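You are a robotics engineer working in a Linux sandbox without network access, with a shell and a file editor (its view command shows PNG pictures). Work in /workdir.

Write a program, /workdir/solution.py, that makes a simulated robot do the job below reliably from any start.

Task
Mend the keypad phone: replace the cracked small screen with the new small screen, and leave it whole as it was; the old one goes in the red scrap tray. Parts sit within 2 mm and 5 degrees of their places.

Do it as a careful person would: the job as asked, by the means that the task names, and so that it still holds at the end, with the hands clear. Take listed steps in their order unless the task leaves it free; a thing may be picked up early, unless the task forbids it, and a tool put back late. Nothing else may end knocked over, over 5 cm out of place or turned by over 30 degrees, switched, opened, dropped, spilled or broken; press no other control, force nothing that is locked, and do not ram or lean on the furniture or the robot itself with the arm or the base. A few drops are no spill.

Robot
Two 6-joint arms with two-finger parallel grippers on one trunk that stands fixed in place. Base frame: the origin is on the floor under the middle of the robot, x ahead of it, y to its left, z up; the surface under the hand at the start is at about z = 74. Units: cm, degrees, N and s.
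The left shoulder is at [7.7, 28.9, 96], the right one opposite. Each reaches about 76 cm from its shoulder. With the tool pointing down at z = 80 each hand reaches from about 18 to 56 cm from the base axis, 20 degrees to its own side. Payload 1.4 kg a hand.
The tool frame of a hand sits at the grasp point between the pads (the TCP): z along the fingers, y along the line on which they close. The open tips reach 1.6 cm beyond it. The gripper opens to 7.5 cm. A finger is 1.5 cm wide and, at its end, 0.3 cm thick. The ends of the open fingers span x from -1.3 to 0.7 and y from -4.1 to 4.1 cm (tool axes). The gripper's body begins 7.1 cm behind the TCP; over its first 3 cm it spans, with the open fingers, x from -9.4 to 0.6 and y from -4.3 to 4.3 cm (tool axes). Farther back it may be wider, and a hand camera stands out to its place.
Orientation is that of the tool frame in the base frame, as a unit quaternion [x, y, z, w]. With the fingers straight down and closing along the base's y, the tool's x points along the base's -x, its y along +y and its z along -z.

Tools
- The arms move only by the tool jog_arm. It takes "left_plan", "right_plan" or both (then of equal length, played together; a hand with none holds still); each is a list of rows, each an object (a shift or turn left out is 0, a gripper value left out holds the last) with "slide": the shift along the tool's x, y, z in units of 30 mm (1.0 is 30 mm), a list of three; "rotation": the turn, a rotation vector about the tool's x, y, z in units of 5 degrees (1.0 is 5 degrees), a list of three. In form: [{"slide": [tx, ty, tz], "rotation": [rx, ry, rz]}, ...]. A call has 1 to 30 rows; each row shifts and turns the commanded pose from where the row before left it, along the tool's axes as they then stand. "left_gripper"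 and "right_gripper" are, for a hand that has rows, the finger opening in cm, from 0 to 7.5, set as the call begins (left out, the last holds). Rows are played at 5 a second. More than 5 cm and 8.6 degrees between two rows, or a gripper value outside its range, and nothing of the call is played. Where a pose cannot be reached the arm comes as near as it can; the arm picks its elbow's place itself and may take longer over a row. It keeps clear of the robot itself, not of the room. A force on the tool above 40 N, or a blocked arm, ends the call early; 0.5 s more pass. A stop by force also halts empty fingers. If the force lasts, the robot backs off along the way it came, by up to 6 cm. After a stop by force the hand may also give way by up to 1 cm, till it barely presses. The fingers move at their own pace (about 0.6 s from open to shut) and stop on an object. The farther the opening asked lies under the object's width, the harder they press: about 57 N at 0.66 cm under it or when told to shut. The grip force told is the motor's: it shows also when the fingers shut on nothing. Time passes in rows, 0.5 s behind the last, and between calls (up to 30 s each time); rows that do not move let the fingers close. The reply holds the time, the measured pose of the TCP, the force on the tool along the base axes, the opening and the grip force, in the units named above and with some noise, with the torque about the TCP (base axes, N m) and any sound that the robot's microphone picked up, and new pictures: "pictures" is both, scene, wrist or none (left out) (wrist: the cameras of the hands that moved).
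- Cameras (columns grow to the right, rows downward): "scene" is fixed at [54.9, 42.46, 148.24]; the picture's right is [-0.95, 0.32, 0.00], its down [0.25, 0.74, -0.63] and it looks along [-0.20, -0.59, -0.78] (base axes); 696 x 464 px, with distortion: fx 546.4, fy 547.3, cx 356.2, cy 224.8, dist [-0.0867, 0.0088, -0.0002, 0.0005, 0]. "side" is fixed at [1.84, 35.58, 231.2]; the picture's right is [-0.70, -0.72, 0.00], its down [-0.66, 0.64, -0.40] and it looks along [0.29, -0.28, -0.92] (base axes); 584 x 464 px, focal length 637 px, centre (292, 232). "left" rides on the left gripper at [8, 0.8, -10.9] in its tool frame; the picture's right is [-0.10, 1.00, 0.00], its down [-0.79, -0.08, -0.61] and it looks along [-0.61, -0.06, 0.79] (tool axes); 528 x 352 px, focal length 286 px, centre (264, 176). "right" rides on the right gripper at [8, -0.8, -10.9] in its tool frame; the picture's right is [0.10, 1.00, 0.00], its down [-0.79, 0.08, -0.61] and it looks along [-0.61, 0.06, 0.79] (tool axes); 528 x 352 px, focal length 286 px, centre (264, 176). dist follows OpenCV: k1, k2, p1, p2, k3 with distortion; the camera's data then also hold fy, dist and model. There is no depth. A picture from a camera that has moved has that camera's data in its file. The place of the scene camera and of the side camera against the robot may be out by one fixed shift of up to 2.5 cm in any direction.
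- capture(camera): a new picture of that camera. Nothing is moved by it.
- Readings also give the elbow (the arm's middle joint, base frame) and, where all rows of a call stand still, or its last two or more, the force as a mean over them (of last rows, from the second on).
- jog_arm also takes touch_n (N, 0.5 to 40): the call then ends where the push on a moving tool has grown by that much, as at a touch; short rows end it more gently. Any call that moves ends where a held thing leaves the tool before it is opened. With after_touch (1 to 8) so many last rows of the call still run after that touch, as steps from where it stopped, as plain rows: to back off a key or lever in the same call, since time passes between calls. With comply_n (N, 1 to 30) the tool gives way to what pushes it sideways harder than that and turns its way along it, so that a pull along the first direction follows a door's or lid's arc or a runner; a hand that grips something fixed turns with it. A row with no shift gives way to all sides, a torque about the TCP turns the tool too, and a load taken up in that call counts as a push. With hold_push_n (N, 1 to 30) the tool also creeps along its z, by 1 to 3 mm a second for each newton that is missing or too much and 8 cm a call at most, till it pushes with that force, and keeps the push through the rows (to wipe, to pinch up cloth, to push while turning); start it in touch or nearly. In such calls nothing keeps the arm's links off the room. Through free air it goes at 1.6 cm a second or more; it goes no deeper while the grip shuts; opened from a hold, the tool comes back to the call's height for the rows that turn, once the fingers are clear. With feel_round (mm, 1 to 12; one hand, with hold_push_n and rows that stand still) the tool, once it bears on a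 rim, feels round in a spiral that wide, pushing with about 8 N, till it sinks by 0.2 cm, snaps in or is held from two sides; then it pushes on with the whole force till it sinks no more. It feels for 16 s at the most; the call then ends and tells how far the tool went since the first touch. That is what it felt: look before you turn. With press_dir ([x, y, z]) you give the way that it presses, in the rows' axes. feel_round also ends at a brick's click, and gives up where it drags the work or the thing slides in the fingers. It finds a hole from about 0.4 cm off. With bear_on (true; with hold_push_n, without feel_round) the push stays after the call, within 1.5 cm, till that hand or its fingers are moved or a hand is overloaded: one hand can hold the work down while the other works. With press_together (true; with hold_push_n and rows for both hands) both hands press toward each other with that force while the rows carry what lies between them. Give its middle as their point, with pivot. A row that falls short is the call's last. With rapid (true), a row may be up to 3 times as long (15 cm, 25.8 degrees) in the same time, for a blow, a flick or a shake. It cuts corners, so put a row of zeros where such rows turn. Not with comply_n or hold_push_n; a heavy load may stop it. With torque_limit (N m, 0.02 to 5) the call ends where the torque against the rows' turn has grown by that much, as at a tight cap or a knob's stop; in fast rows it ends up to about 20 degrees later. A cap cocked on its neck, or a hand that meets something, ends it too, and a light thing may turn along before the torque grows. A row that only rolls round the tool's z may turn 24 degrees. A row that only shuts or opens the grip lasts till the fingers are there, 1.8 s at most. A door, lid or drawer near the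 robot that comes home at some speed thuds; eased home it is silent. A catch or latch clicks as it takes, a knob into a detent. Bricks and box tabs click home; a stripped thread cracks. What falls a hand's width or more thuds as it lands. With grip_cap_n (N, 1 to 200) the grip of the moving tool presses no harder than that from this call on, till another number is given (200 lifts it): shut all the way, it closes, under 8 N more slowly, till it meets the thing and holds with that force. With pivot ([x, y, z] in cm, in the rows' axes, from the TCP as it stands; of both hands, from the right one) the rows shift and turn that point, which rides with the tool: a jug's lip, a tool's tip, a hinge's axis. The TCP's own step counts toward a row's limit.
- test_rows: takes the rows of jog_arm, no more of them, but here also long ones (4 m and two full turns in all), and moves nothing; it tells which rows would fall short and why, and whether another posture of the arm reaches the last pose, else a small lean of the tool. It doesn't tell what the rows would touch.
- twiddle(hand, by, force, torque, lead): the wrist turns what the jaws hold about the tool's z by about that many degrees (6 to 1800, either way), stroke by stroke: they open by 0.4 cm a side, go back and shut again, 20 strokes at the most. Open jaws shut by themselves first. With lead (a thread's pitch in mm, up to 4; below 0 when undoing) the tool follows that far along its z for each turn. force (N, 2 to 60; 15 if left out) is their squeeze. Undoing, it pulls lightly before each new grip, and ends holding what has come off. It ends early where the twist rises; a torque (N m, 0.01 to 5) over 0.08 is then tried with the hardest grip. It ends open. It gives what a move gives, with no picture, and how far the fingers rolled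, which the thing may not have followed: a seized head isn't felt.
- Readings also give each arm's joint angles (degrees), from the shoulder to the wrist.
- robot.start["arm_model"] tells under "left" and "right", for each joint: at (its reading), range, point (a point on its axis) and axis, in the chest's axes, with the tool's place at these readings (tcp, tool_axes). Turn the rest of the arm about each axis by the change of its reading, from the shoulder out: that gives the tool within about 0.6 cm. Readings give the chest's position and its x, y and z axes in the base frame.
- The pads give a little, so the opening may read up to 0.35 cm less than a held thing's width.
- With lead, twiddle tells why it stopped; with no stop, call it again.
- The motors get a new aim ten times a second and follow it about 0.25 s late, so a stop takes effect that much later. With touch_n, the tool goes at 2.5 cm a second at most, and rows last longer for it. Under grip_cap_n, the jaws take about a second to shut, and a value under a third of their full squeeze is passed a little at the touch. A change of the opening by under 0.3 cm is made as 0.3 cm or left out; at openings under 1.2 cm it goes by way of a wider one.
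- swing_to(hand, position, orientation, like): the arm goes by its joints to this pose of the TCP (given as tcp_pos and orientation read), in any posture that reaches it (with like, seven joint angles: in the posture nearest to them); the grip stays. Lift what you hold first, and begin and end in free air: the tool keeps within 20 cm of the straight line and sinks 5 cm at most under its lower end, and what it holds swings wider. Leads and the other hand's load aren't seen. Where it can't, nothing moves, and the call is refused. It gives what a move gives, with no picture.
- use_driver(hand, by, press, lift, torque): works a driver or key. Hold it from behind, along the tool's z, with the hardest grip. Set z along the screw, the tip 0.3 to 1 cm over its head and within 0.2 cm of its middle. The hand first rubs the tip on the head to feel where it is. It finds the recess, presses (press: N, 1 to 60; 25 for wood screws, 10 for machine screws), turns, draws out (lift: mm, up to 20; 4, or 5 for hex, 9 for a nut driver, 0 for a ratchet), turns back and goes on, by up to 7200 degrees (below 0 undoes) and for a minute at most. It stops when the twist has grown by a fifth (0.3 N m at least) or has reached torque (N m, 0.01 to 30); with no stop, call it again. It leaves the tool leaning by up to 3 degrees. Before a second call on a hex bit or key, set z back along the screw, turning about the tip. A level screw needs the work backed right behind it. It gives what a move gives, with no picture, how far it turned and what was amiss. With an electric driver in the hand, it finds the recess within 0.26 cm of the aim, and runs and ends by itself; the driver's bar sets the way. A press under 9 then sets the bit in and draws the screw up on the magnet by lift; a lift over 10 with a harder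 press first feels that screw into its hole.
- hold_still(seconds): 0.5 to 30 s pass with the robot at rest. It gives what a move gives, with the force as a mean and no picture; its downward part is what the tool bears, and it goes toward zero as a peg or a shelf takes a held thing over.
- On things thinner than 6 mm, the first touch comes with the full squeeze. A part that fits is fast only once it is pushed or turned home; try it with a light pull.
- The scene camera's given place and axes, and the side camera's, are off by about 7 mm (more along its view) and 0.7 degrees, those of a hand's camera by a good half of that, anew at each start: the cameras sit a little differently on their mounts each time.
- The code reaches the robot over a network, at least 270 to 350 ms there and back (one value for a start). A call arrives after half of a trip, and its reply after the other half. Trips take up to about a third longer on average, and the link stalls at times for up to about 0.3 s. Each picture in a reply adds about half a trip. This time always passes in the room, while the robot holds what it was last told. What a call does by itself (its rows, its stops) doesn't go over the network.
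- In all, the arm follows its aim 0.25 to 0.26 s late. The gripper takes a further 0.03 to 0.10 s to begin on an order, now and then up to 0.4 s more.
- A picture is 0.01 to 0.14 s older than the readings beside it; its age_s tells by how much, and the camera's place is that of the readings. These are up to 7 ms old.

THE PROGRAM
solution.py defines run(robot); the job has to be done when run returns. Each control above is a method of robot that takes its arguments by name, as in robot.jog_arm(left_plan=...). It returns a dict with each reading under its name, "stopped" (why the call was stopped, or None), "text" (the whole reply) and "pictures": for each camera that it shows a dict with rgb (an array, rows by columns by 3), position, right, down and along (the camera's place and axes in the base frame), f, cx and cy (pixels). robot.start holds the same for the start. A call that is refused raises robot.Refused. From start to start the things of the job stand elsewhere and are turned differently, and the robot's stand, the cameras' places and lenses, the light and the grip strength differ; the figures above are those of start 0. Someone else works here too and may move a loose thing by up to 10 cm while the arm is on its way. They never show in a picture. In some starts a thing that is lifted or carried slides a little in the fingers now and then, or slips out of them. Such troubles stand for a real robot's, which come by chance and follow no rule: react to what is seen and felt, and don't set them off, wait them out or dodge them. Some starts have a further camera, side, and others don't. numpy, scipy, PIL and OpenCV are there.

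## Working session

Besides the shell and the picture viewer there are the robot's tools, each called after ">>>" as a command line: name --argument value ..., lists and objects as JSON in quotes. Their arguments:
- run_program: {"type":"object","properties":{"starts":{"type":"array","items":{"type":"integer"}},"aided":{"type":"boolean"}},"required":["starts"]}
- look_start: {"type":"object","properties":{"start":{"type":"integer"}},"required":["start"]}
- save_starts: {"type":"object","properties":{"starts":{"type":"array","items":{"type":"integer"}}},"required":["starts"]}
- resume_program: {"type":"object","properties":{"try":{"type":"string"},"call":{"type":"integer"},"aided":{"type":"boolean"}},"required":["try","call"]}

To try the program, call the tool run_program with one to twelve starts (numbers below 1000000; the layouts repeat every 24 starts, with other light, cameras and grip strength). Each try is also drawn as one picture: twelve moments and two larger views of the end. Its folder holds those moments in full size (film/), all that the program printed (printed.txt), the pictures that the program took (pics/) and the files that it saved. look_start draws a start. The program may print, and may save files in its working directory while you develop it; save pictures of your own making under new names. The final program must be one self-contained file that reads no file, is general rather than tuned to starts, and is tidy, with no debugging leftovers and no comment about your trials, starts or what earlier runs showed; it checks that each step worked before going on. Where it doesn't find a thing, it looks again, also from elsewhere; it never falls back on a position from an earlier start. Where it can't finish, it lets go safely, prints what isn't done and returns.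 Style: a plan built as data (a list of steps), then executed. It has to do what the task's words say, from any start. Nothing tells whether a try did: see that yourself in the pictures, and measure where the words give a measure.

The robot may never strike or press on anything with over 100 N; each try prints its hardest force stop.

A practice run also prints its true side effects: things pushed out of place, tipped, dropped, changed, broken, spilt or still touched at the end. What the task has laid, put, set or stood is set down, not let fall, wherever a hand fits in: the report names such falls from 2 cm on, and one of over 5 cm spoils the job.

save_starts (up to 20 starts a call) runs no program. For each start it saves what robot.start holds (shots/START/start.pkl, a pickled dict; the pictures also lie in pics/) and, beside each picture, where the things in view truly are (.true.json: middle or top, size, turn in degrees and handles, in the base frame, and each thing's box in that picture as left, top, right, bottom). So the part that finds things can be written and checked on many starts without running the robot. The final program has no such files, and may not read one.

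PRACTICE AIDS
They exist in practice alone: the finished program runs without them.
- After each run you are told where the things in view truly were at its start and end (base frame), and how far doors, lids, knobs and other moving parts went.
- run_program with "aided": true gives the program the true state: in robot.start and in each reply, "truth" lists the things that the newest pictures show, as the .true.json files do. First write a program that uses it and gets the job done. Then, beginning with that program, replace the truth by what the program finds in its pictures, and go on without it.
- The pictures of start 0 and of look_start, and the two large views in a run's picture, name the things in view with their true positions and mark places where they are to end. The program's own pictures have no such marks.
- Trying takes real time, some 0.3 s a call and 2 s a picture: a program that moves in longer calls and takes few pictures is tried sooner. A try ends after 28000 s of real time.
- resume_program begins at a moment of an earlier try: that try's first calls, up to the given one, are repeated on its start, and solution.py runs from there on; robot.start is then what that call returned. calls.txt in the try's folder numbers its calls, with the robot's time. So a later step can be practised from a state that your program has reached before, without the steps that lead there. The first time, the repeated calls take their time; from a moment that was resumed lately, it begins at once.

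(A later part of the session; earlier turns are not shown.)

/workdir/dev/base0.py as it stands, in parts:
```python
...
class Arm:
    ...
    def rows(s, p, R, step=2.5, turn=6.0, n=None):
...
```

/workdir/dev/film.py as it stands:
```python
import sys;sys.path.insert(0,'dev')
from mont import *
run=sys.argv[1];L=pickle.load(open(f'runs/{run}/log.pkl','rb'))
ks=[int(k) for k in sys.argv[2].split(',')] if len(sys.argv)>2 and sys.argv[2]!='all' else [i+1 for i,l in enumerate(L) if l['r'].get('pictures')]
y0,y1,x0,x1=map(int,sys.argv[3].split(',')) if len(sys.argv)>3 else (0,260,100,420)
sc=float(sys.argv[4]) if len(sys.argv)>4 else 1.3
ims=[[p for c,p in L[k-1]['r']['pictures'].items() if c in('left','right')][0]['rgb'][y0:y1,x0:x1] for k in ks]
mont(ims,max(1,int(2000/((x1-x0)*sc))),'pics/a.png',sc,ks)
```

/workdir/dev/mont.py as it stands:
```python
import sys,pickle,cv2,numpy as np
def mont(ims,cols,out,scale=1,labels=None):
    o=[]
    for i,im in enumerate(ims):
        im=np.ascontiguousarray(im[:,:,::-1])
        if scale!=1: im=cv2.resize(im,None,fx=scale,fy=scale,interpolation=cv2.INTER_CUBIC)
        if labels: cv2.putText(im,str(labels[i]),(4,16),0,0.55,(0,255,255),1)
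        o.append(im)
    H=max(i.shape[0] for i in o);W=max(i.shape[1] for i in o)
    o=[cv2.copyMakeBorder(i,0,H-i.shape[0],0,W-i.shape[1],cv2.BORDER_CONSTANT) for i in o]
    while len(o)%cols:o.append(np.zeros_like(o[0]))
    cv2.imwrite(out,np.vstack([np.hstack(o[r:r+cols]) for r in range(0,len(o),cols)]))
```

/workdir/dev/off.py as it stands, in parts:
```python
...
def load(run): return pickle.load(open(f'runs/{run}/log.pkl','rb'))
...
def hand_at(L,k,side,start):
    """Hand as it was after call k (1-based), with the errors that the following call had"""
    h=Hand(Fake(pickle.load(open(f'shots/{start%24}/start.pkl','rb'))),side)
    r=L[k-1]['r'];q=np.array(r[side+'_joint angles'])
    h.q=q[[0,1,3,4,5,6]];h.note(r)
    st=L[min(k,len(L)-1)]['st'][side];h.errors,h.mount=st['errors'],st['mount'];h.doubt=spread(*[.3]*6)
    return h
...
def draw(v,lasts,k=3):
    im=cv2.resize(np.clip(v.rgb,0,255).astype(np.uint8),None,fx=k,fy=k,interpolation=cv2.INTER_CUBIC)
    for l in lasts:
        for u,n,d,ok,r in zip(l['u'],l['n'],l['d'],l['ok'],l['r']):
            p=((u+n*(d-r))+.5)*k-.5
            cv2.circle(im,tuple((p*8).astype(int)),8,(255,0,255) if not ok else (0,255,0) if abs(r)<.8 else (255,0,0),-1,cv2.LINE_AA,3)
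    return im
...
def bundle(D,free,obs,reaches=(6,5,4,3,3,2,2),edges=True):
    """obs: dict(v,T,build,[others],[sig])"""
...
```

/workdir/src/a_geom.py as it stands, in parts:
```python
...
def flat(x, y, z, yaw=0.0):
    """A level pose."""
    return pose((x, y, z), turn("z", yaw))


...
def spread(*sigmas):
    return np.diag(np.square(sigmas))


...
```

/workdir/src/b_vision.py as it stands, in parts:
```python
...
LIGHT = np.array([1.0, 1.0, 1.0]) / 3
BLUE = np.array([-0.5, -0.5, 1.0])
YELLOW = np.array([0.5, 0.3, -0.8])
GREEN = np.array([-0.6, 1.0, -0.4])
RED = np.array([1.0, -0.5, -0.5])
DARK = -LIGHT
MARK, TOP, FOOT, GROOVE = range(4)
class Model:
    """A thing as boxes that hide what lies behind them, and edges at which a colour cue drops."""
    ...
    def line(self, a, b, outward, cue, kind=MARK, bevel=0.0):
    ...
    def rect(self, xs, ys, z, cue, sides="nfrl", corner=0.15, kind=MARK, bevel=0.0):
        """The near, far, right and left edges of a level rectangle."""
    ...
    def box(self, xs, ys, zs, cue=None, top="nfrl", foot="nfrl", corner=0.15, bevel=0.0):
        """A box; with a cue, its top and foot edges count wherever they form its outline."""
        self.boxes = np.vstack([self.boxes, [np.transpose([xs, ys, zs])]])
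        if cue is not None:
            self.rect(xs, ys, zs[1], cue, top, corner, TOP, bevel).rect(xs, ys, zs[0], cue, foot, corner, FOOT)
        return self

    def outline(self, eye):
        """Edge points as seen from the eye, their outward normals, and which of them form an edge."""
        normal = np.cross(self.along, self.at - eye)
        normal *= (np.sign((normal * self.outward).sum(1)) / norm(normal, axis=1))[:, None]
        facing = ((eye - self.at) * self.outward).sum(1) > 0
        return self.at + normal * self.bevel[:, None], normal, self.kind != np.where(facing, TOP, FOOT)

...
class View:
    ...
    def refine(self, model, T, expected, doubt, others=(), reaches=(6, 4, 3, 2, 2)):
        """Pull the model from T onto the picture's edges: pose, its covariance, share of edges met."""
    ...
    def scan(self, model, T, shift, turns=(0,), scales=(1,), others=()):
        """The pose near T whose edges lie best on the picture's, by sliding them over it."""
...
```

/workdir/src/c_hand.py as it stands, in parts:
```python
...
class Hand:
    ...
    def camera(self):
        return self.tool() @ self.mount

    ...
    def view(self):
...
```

View /workdir/pics/a.png

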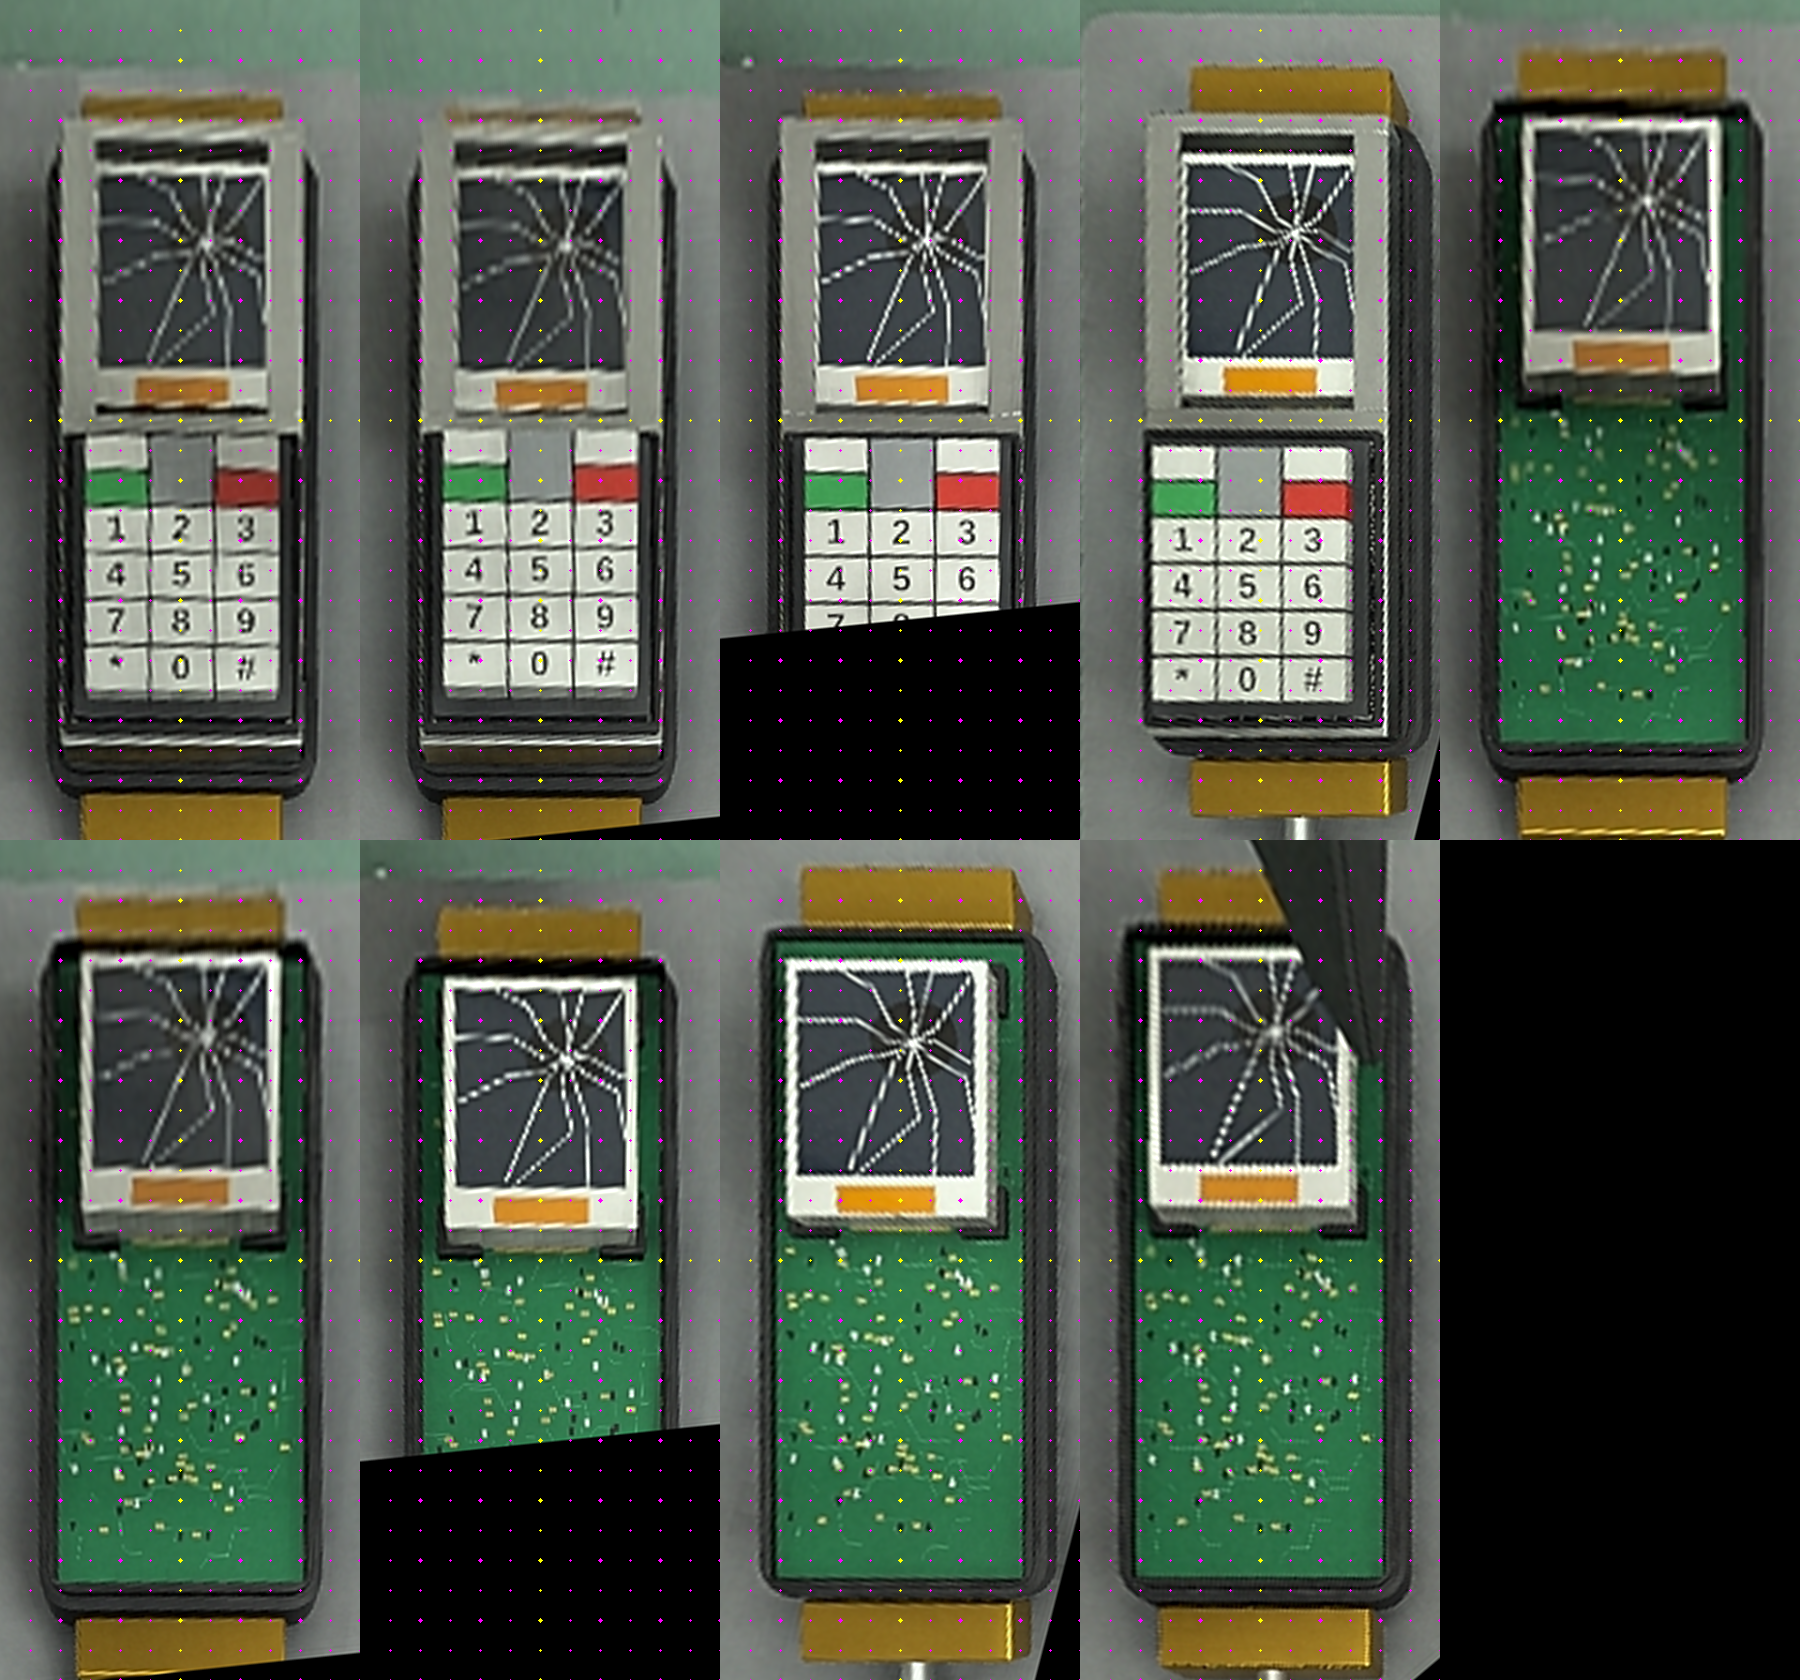

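```bash
cd /workdir && python dev/film.py 007_start0 9,12,15,16,30,34,35,38,39 0,230,150,390 2.7
```

```text
(no output)
```

View /workdir/pics/a.png

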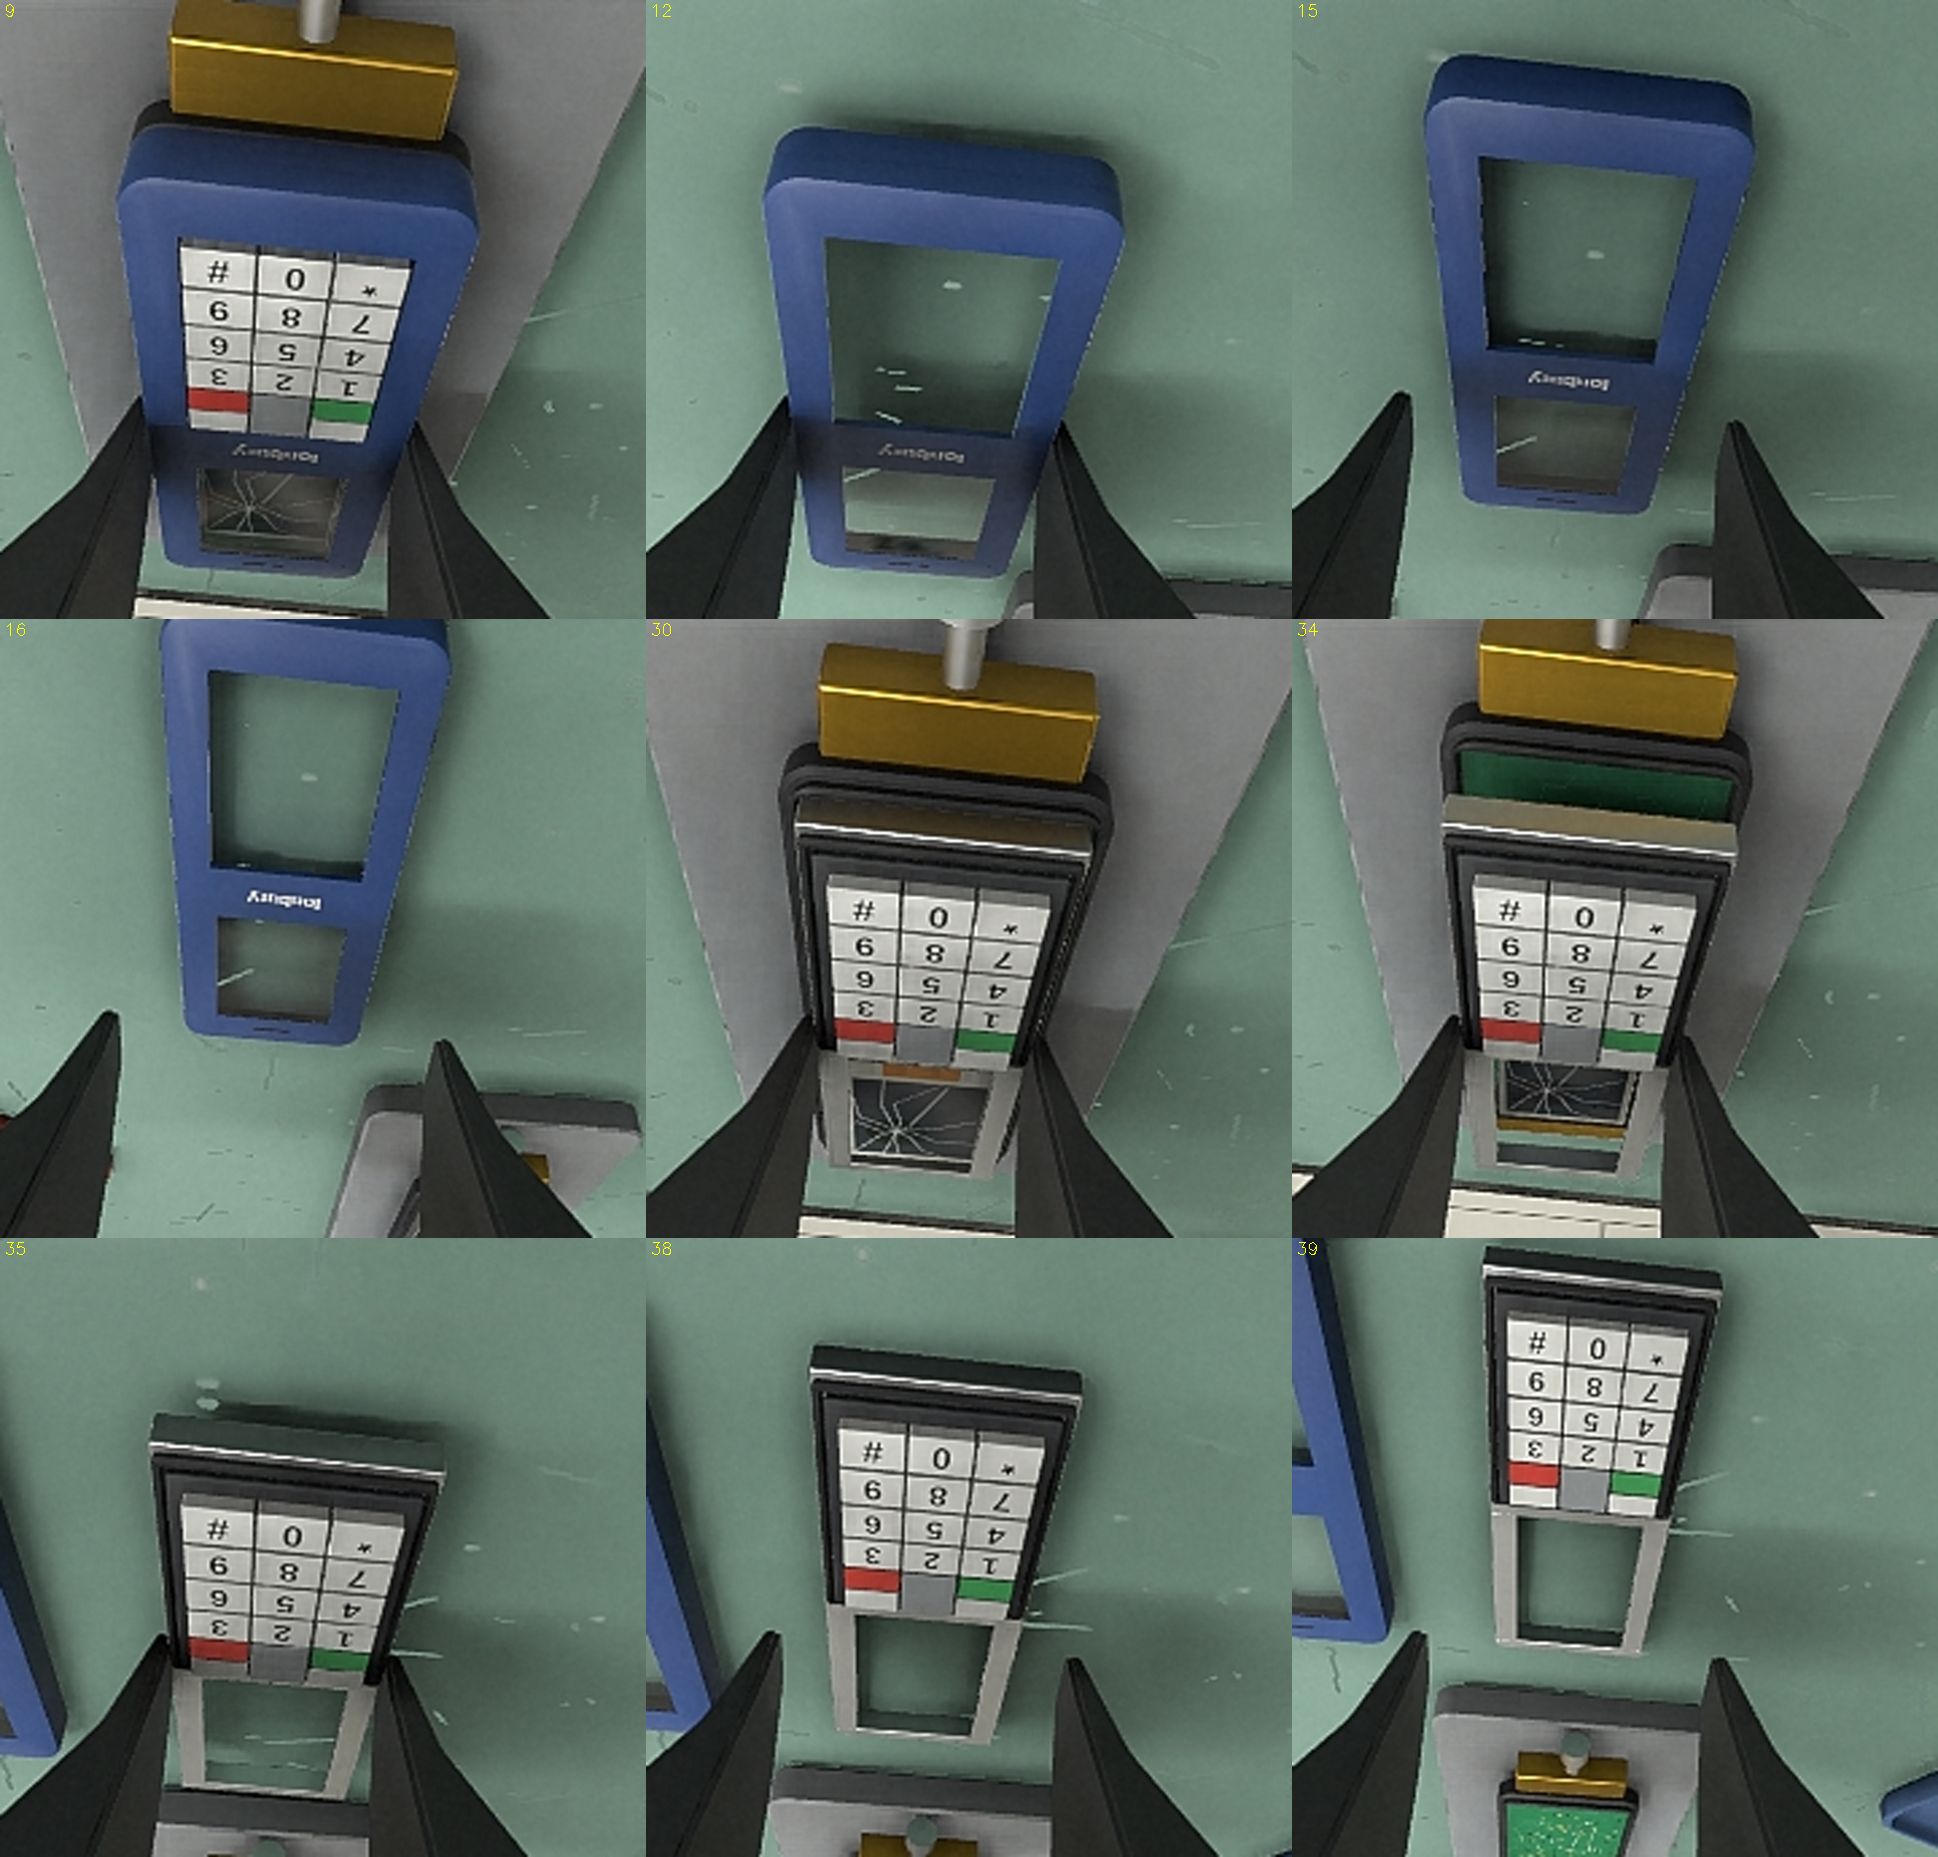

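```bash
cd /workdir && python - <<'EOF'
import re
s=open('src/b_vision.py').read()
s=s.replace('''    def outline(self, eye):''','''    def hole(self, xs, ys, zs, cue, top="nfrl", foot="nfrl", corner=0.15):
        """A recess or window; the cue is that of what shows through it."""
        first = len(self.rows)
        self.rect(xs, ys, zs[1], cue, top, corner, TOP).rect(xs, ys, zs[0], cue, foot, corner, FOOT)
        self.rows[first:, 6:12] *= -1
        return self

    def outline(self, eye):''')
open('src/b_vision.py','w').write(s)
EOF
cat > dev/t7.py <<'EOF'
exec(open('dev/off.py').read())
L=load('007_start0');W=flat(51,-6,74)
D=dict(pz=1.26,j0=5.73,j1=6.71,jy=1.78,jz=2.28,bx=5.6,by=2.4,b0=1.8,b1=2.45,hx=5.3,hy=2.1,h0=2.5,h1=2.7,
 sx0=.55,sx1=4.65,sy=1.6,sz=3.0,g0=1.25,g1=4.5,gy=1.42,t0=.62,t1=1.07,ty=.8,
 k0=-4.68,k1=-.517,ky=1.564,kz=3.63,ky2=.53,r0=-1.6,r1=-1.0,kp=.77,
 cx=5.25,cy=2.05,c0=2.5,cz=3.13,w0=.3,w1=5.0,wy=1.45,f0=-5.05,f1=-.15,fy=1.95,fz=3.3,
 vx=5.6,vy=2.4,v0=2.45,vz=3.55,vb=.1,u0=-4.72,u1=-.48,uy=1.6,l0=.916,l1=4.56,ly=1.51,pb=-.15)
class A:
    def __init__(s,D): s.__dict__=D
def base(D):
    d=A(D);m=Model().box((-8.5,8.5),(-4.5,4.5),(0,d.pz),-GREEN,corner=1.0,bevel=d.pb,foot='rl')
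    m.box((-d.j1,-d.j0),(-d.jy,d.jy),(d.pz,d.jz),YELLOW,corner=.2).box((d.j0,d.j1),(-d.jy,d.jy),(d.pz,d.jz),YELLOW,corner=.2).box((-8.2,-6.7),(-.5,.5),(1.2,2.2))
    return m.box((-d.bx,d.bx),(-d.by,d.by),(d.b0,d.b1),DARK,top='rl',foot='rl',corner=.8)
def board(D):
    d=A(D);m=base(D).hole((-d.hx,d.hx),(-d.hy,d.hy),(d.h0,d.h1),GREEN,corner=.2,foot='nrl')
    m.box((d.sx0,d.sx1),(-d.sy,d.sy),(2.5,d.sz)).rect((d.sx0,d.sx1),(-d.sy,d.sy),d.sz,LIGHT)
    return m.rect((d.g0,d.g1),(-d.gy,d.gy),d.sz,DARK).rect((d.t0,d.t1),(-d.ty,d.ty),d.sz,YELLOW,corner=.1)
def keys(m,d):
    m.rect((d.k0,d.k1),(-d.ky,d.ky),d.kz,LIGHT,'nrl')
    for s,c in((1,GREEN),(-1,RED)):
        m.line((d.k0+.1,s*d.ky2,d.kz),(d.r0-.1,s*d.ky2,d.kz),(0,1,0),DARK,GROOVE)
        m.rect((d.r0,d.r1),sorted((s*d.ky2,s*d.ky)),d.kz,c,'nf')
    for k in (1,2,3): m.line((d.k0+k*d.kp,-1.4,d.kz),(d.k0+k*d.kp,1.4,d.kz),(1,0,0),DARK,GROOVE)
    return m
def carrier_(m,d,alone):
    m.box((-d.cx,d.cx),(-d.cy,d.cy),(d.c0,d.cz))
    if alone:
        m.rect((-d.cx,d.cx),(-d.cy,d.cy),d.cz,-GREEN,'f',kind=TOP).rect((0,d.cx),(-d.cy,d.cy),d.cz,-GREEN,'rl',kind=TOP)
        m.rect((-d.cx,d.cx),(-d.cy,d.cy),d.c0,DARK,'n',kind=FOOT).rect((d.f0,d.f1),(-d.fy,d.fy),d.fz,DARK,'rl')
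        m.rect((d.w0,d.w1),(-d.wy,d.wy),d.cz,DARK,'frl')
    else:
        m.rect((0,d.cx),(-d.cy,d.cy),d.cz,LIGHT,'rl').rect((d.w0,d.w1),(-d.wy,d.wy),d.cz,DARK,'f')
    m.line((-d.cx+.08,-1.8,d.cz),(-d.cx+.08,1.8,d.cz),(1,0,0),LIGHT,GROOVE)
    m.box((-4.7,-.5),(-1.56,1.56),(3.1,d.kz))
    return keys(m,d)
def opened(D): return carrier_(base(D),A(D),False)
def carrier(D): return carrier_(Model(),A(D),True)
def cover_(m,d,alone):
    m.box((-d.vx,d.vx),(-d.vy,d.vy),(d.v0,d.vz),BLUE,corner=.8,bevel=d.vb).rect((d.l0,d.l1),(-d.ly,d.ly),d.vz,-BLUE)
    return m.rect((d.u0,d.u1),(-d.uy,d.uy),d.vz,-BLUE,'nrl') if alone else keys(m,d)
def whole(D): return cover_(base(D),A(D),False)
def cover1(D): return cover_(Model(),A(D),True)
if __name__=='__main__':
  obs=[]
  for b,ks,P in ((board,range(40,47),W),(opened,(17,18,19,20,21,22,23,24,26,27,29),W),(whole,(2,3,5,7),W),(carrier,(35,36,37,38,39),flat(34.6,-6.5,71.5)),(cover1,(12,13,14,15,16),flat(34.1,-13.7,71.55))):
    for k in ks:
        h=hand_at(L,k,'right',0);v=h.view();T=inv(h.camera())@P;m=b(D)
        if k in(12,35): T=obsT=inv(hand_at(L,k+1,'right',0).camera())@P
        T=v.scan(m,T,24,(0,),(.96,1,1.04))
        T,_,s=v.refine(m,T,T,spread(.3,.3,.3,1,1,1));print(k,'%.2f'%s,end='; ')
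        obs.append(dict(v=v,T=T,build=b,k=k))
  free={k:.15 for k in D};free.update(vz=.003,vx=.01,vy=.01,sz=.02,cx=.03,cy=.03,c0=.03)
  D=bundle(D,free,obs,reaches=(4,3,3,2,2))
  pickle.dump(D,open('dev/D3.pkl','wb'))
  mont([draw(o['v'],[o],2.5)[:560,380:960] for o in obs if o['k'] in (40,43,17,27,5,36,38,13,16)],3,'pics/a.png')
EOF
python dev/t7.py
```

```text
40 0.97; 41 0.99; 42 0.98; 43 0.99; 44 0.91; 45 0.88; 46 0.98; 17 0.89; 18 0.93; 19 0.92; 20 0.92; 21 0.81; 22 0.78; 23 0.96; 24 0.91; 26 0.90; 27 0.92; 29 0.92; 2 0.94; 3 0.96; 5 0.95; 7 0.96; 35 0.88; 36 0.82; 37 0.82; 38 0.82; 39 0.85; 12 0.99; 13 0.99; 14 0.98; 15 1.00; 16 1.00; pz=1.313(22) j0=5.699(10) j1=6.692(10) jy=1.782(5) jz=2.270(17) bx=5.600(150) by=2.398(5) b0=1.814(25) b1=2.404(20) hx=5.270(13) hy=2.057(6) h0=2.510(21) h1=2.570(21) sx0=0.521(15) sx1=4.667(19) sy=1.601(5) sz=2.981(15) g0=1.194(16) g1=4.458(19) gy=1.420(6) t0=0.593(17) t1=1.036(18) ty=0.783(12) k0=-4.667(12) k1=-0.517(150) ky=1.558(3) kz=3.640(16) ky2=0.527(2) r0=-1.665(13) r1=-1.132(13) kp=0.742(2) cx=5.273(11) cy=2.045(4) c0=2.534(17) cz=3.068(15) w0=0.300(150) w1=4.917(15) wy=1.461(5) f0=-5.050(150) f1=-0.150(150) fy=1.984(20) fz=3.231(93) vx=5.600(10) vy=2.395(6) v0=2.453(27) vz=3.550(3) vb=0.161(38) u0=-4.755(18) u1=-0.480(150) uy=1.612(6) l0=0.884(22) l1=4.520(29) ly=1.503(5) pb=0.009(36)
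whole [8.5, 0.0, 1.3]T n20 in0.75 m0.31 s0.45; [0.0, -4.5, 1.3]T n199 in1.00 m-0.00 s0.14; [0.0, 4.5, 1.3]T n214 in1.00 m-0.00 s0.22; [-5.7, 0.0, 2.3]T n64 in1.00 m-0.10 s0.16; [-6.2, -1.8, 2.3]T n11 in1.00 m0.11 s0.19; [-6.2, 1.8, 2.3]T n12 in1.00 m0.20 s0.37; [-6.7, 0.0, 1.3]F n19 in1.00 m0.02 s0.12; [5.4, -0.0, 3.4]T n64 in1.00 m-0.04 s0.13; [0.0, -2.2, 3.4]T n192 in1.00 m-0.03 s0.16; [0.0, 2.2, 3.4]T n192 in1.00 m-0.00 s0.12; [-5.6, -0.0, 2.4]F n64 in0.75 m-0.01 s0.17; [0.9, -0.0, 3.5]M n56 in1.00 m-0.01 s0.13; [4.5, -0.0, 3.5]M n56 in1.00 m0.01 s0.11; [2.7, -1.5, 3.5]M n68 in1.00 m-0.00 s0.13; [2.7, 1.5, 3.5]M n68 in1.00 m-0.01 s0.09; [-4.7, 0.0, 3.6]M n56 in1.00 m-0.22 s0.33; [-2.6, -1.6, 3.6]M n76 in1.00 m-0.08 s0.14; [-2.6, 1.6, 3.6]M n76 in1.00 m-0.09 s0.13; [-3.2, 0.5, 3.6]G n56 in1.00 m-0.03 s0.08; [-1.7, 1.0, 3.6]M n16 in1.00 m-0.17 s0.25; [-1.1, 1.0, 3.6]M n16 in1.00 m-0.02 s0.10; [-3.2, -0.5, 3.6]G n56 in1.00 m-0.01 s0.07; [-1.7, -1.0, 3.6]M n16 in1.00 m0.05 s0.08; [-1.1, -1.0, 3.6]M n16 in1.00 m0.19 s0.28; [-3.9, 0.0, 3.6]G n56 in1.00 m-0.26 s0.38; [-3.2, 0.0, 3.6]G n56 in1.00 m-0.02 s0.09; [-2.4, 0.0, 3.6]G n56 in1.00 m0.17 s0.25
opened [-8.5, 0.0, 1.3]T n19 in1.00 m0.23 s0.34; [8.5, 0.0, 1.3]T n231 in1.00 m0.02 s0.16; [0.0, -4.5, 1.3]T n509 in1.00 m-0.02 s0.15; [0.0, 4.5, 1.3]T n538 in0.99 m-0.00 s0.24; [0.0, -4.5, 0.0]F n66 in1.00 m0.01 s0.21; [0.0, 4.5, 0.0]F n103 in0.86 m-0.12 s0.47; [-6.7, 0.0, 2.3]T n16 in1.00 m-0.13 s0.19; [-5.7, 0.0, 2.3]T n142 in1.00 m0.05 s0.19; [-6.2, -1.8, 2.3]T n22 in1.00 m0.00 s0.17; [-6.2, 1.8, 2.3]T n23 in1.00 m0.12 s0.22; [-6.7, 0.0, 1.3]F n60 in0.97 m0.00 s0.10; [-6.2, -1.8, 1.3]F n6 in1.00 m-0.17 s0.25; [6.7, 0.0, 2.3]T n70 in1.00 m0.02 s0.09; [6.2, 1.8, 2.3]T n6 in1.00 m-0.22 s0.32; [-0.0, -2.4, 2.4]T n324 in1.00 m0.00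 s0.13; [-0.0, 2.4, 2.4]T n324 in1.00 m-0.03 s0.11; [-0.0, -2.4, 1.8]F n96 in1.00 m-0.06 s0.13; [-0.0, 2.4, 1.8]F n96 in0.14 m0.81 s1.21; [2.6, -2.0, 3.1]M n264 in0.95 m-0.03 s0.10; [2.6, 2.0, 3.1]M n266 in1.00 m-0.02 s0.10; [4.9, -0.0, 3.1]M n135 in1.00 m0.05 s0.21; [-5.2, 0.0, 3.1]G n180 in1.00 m-0.06 s0.23; [-4.7, 0.0, 3.6]M n140 in1.00 m-0.15 s0.22; [-2.6, -1.6, 3.6]M n202 in0.94 m0.01 s0.13; [-2.6, 1.6, 3.6]M n204 in1.00 m0.04 s0.10; [-3.2, 0.5, 3.6]G n148 in1.00 m-0.03 s0.07; [-1.7, 1.0, 3.6]M n44 in1.00 m-0.07 s0.12; [-1.1, 1.0, 3.6]M n44 in1.00 m-0.12 s0.17; [-3.2, -0.5, 3.6]G n147 in1.00 m-0.02 s0.07; [-1.7, -1.0, 3.6]M n44 in1.00 m0.06 s0.12; [-1.1, -1.0, 3.6]M n44 in1.00 m0.07 s0.11; [-3.9, 0.0, 3.6]G n140 in1.00 m-0.22 s0.32; [-3.2, 0.0, 3.6]G n153 in1.00 m-0.04 s0.11; [-2.4, 0.0, 3.6]G n154 in1.00 m0.09 s0.15
board [-8.5, 0.0, 1.3]T n19 in1.00 m0.26 s0.39; [8.5, 0.0, 1.3]T n188 in1.00 m0.05 s0.14; [0.0, -4.5, 1.3]T n322 in1.00 m-0.00 s0.15; [0.0, 4.5, 1.3]T n338 in0.98 m0.00 s0.23; [0.0, -4.5, 0.0]F n68 in1.00 m0.02 s0.20; [0.0, 4.5, 0.0]F n105 in0.78 m-0.20 s0.48; [-6.7, 0.0, 2.3]T n16 in1.00 m-0.08 s0.12; [-5.7, 0.0, 2.3]T n78 in1.00 m0.02 s0.15; [-6.2, -1.8, 2.3]T n11 in1.00 m0.02 s0.08; [-6.2, 1.8, 2.3]T n12 in1.00 m-0.06 s0.08; [-6.7, 0.0, 1.3]F n36 in0.86 m0.05 s0.24; [-6.2, -1.8, 1.3]F n6 in1.00 m-0.11 s0.16; [-6.2, 1.8, 1.3]F n4 in1.00 m-0.08 s0.12; [6.7, 0.0, 2.3]T n94 in1.00 m-0.02 s0.08; [6.2, -1.8, 2.3]T n15 in1.00 m-0.15 s0.28; [6.2, 1.8, 2.3]T n15 in1.00 m-0.17 s0.25; [-0.0, -2.4, 2.4]T n228 in1.00 m-0.00 s0.13; [-0.0, 2.4, 2.4]T n230 in0.99 m0.04 s0.15; [-0.0, -2.4, 1.8]F n96 in1.00 m-0.09 s0.14; [-0.0, 2.4, 1.8]F n96 in0.27 m0.42 s0.80; [-5.3, -0.0, 2.6]T n95 in1.00 m0.00 s0.10; [-0.0, -2.1, 2.6]T n91 in1.00 m-0.04 s0.08; [-0.0, 2.1, 2.6]T n95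 in1.00 m0.01 s0.09; [-5.3, -0.0, 2.5]F n19 in1.00 m-0.00 s0.03; [-0.0, -2.1, 2.5]F n201 in1.00 m-0.01 s0.13; [-0.0, 2.1, 2.5]F n222 in1.00 m0.02 s0.12; [0.5, 0.0, 3.0]M n105 in1.00 m0.02 s0.24; [4.7, 0.0, 3.0]M n95 in1.00 m0.06 s0.13; [2.6, -1.6, 3.0]M n124 in0.98 m0.06 s0.14; [2.6, 1.6, 3.0]M n125 in1.00 m-0.06 s0.13; [1.2, 0.0, 3.0]M n91 in1.00 m-0.00 s0.09; [4.5, 0.0, 3.0]M n84 in1.00 m-0.07 s0.21; [2.8, -1.4, 3.0]M n98 in0.99 m-0.04 s0.17; [2.8, 1.4, 3.0]M n100 in1.00 m0.02 s0.09; [0.6, 0.0, 3.0]M n49 in1.00 m0.03 s0.13; [1.0, 0.0, 3.0]M n49 in1.00 m0.02 s0.20; [0.8, -0.8, 3.0]M n14 in1.00 m0.11 s0.17; [0.8, 0.8, 3.0]M n14 in1.00 m-0.08 s0.12
cover1 [5.4, -0.0, 3.4]T n80 in1.00 m0.01 s0.10; [0.0, -2.2, 3.4]T n198 in1.00 m-0.04 s0.11; [0.0, 2.2, 3.4]T n200 in1.00 m0.03 s0.10; [-5.6, -0.0, 2.4]F n64 in1.00 m-0.01 s0.10; [0.9, -0.0, 3.5]M n70 in1.00 m0.03 s0.11; [4.5, -0.0, 3.5]M n70 in1.00 m-0.01 s0.08; [2.7, -1.5, 3.5]M n85 in1.00 m0.05 s0.12; [2.7, 1.5, 3.5]M n85 in1.00 m-0.01 s0.11; [-4.8, -0.0, 3.5]M n75 in1.00 m0.02 s0.11; [-2.6, -1.6, 3.5]M n100 in1.00 m0.06 s0.20; [-2.6, 1.6, 3.5]M n100 in1.00 m-0.02 s0.11
carrier [5.3, 0.0, 3.1]T n95 in0.80 m0.13 s0.21; [2.6, -2.0, 3.1]T n100 in1.00 m0.13 s0.22; [2.6, 2.0, 3.1]T n103 in0.60 m0.31 s0.72; [-5.3, 0.0, 2.5]F n92 in0.83 m-0.03 s0.16; [-2.6, -2.0, 3.2]M n103 in0.99 m0.06 s0.25; [-2.6, 2.0, 3.2]M n103 in0.97 m-0.08 s0.20; [4.9, -0.0, 3.1]M n65 in1.00 m-0.18 s0.34; [2.6, -1.5, 3.1]M n110 in1.00 m-0.04 s0.11; [2.6, 1.5, 3.1]M n110 in1.00 m0.03 s0.14; [-5.2, 0.0, 3.1]G n90 in1.00 m0.08 s0.15; [-4.7, 0.0, 3.6]M n70 in1.00 m-0.09 s0.14; [-2.6, -1.6, 3.6]M n95 in1.00 m-0.04 s0.12; [-2.6, 1.6, 3.6]M n95 in1.00 m0.09 s0.13; [-3.2, 0.5, 3.6]G n70 in1.00 m0.02 s0.08; [-1.7, 1.0, 3.6]M n20 in1.00 m-0.01 s0.11; [-1.1, 1.0, 3.6]M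 n20 in1.00 m-0.09 s0.14; [-3.2, -0.5, 3.6]G n70 in1.00 m-0.00 s0.08; [-1.7, -1.0, 3.6]M n20 in1.00 m0.16 s0.23; [-1.1, -1.0, 3.6]M n20 in1.00 m0.00 s0.06; [-3.9, 0.0, 3.6]G n70 in1.00 m-0.27 s0.39; [-3.2, 0.0, 3.6]G n70 in1.00 m-0.07 s0.12; [-2.4, 0.0, 3.6]G n70 in1.00 m0.08 s0.13
```

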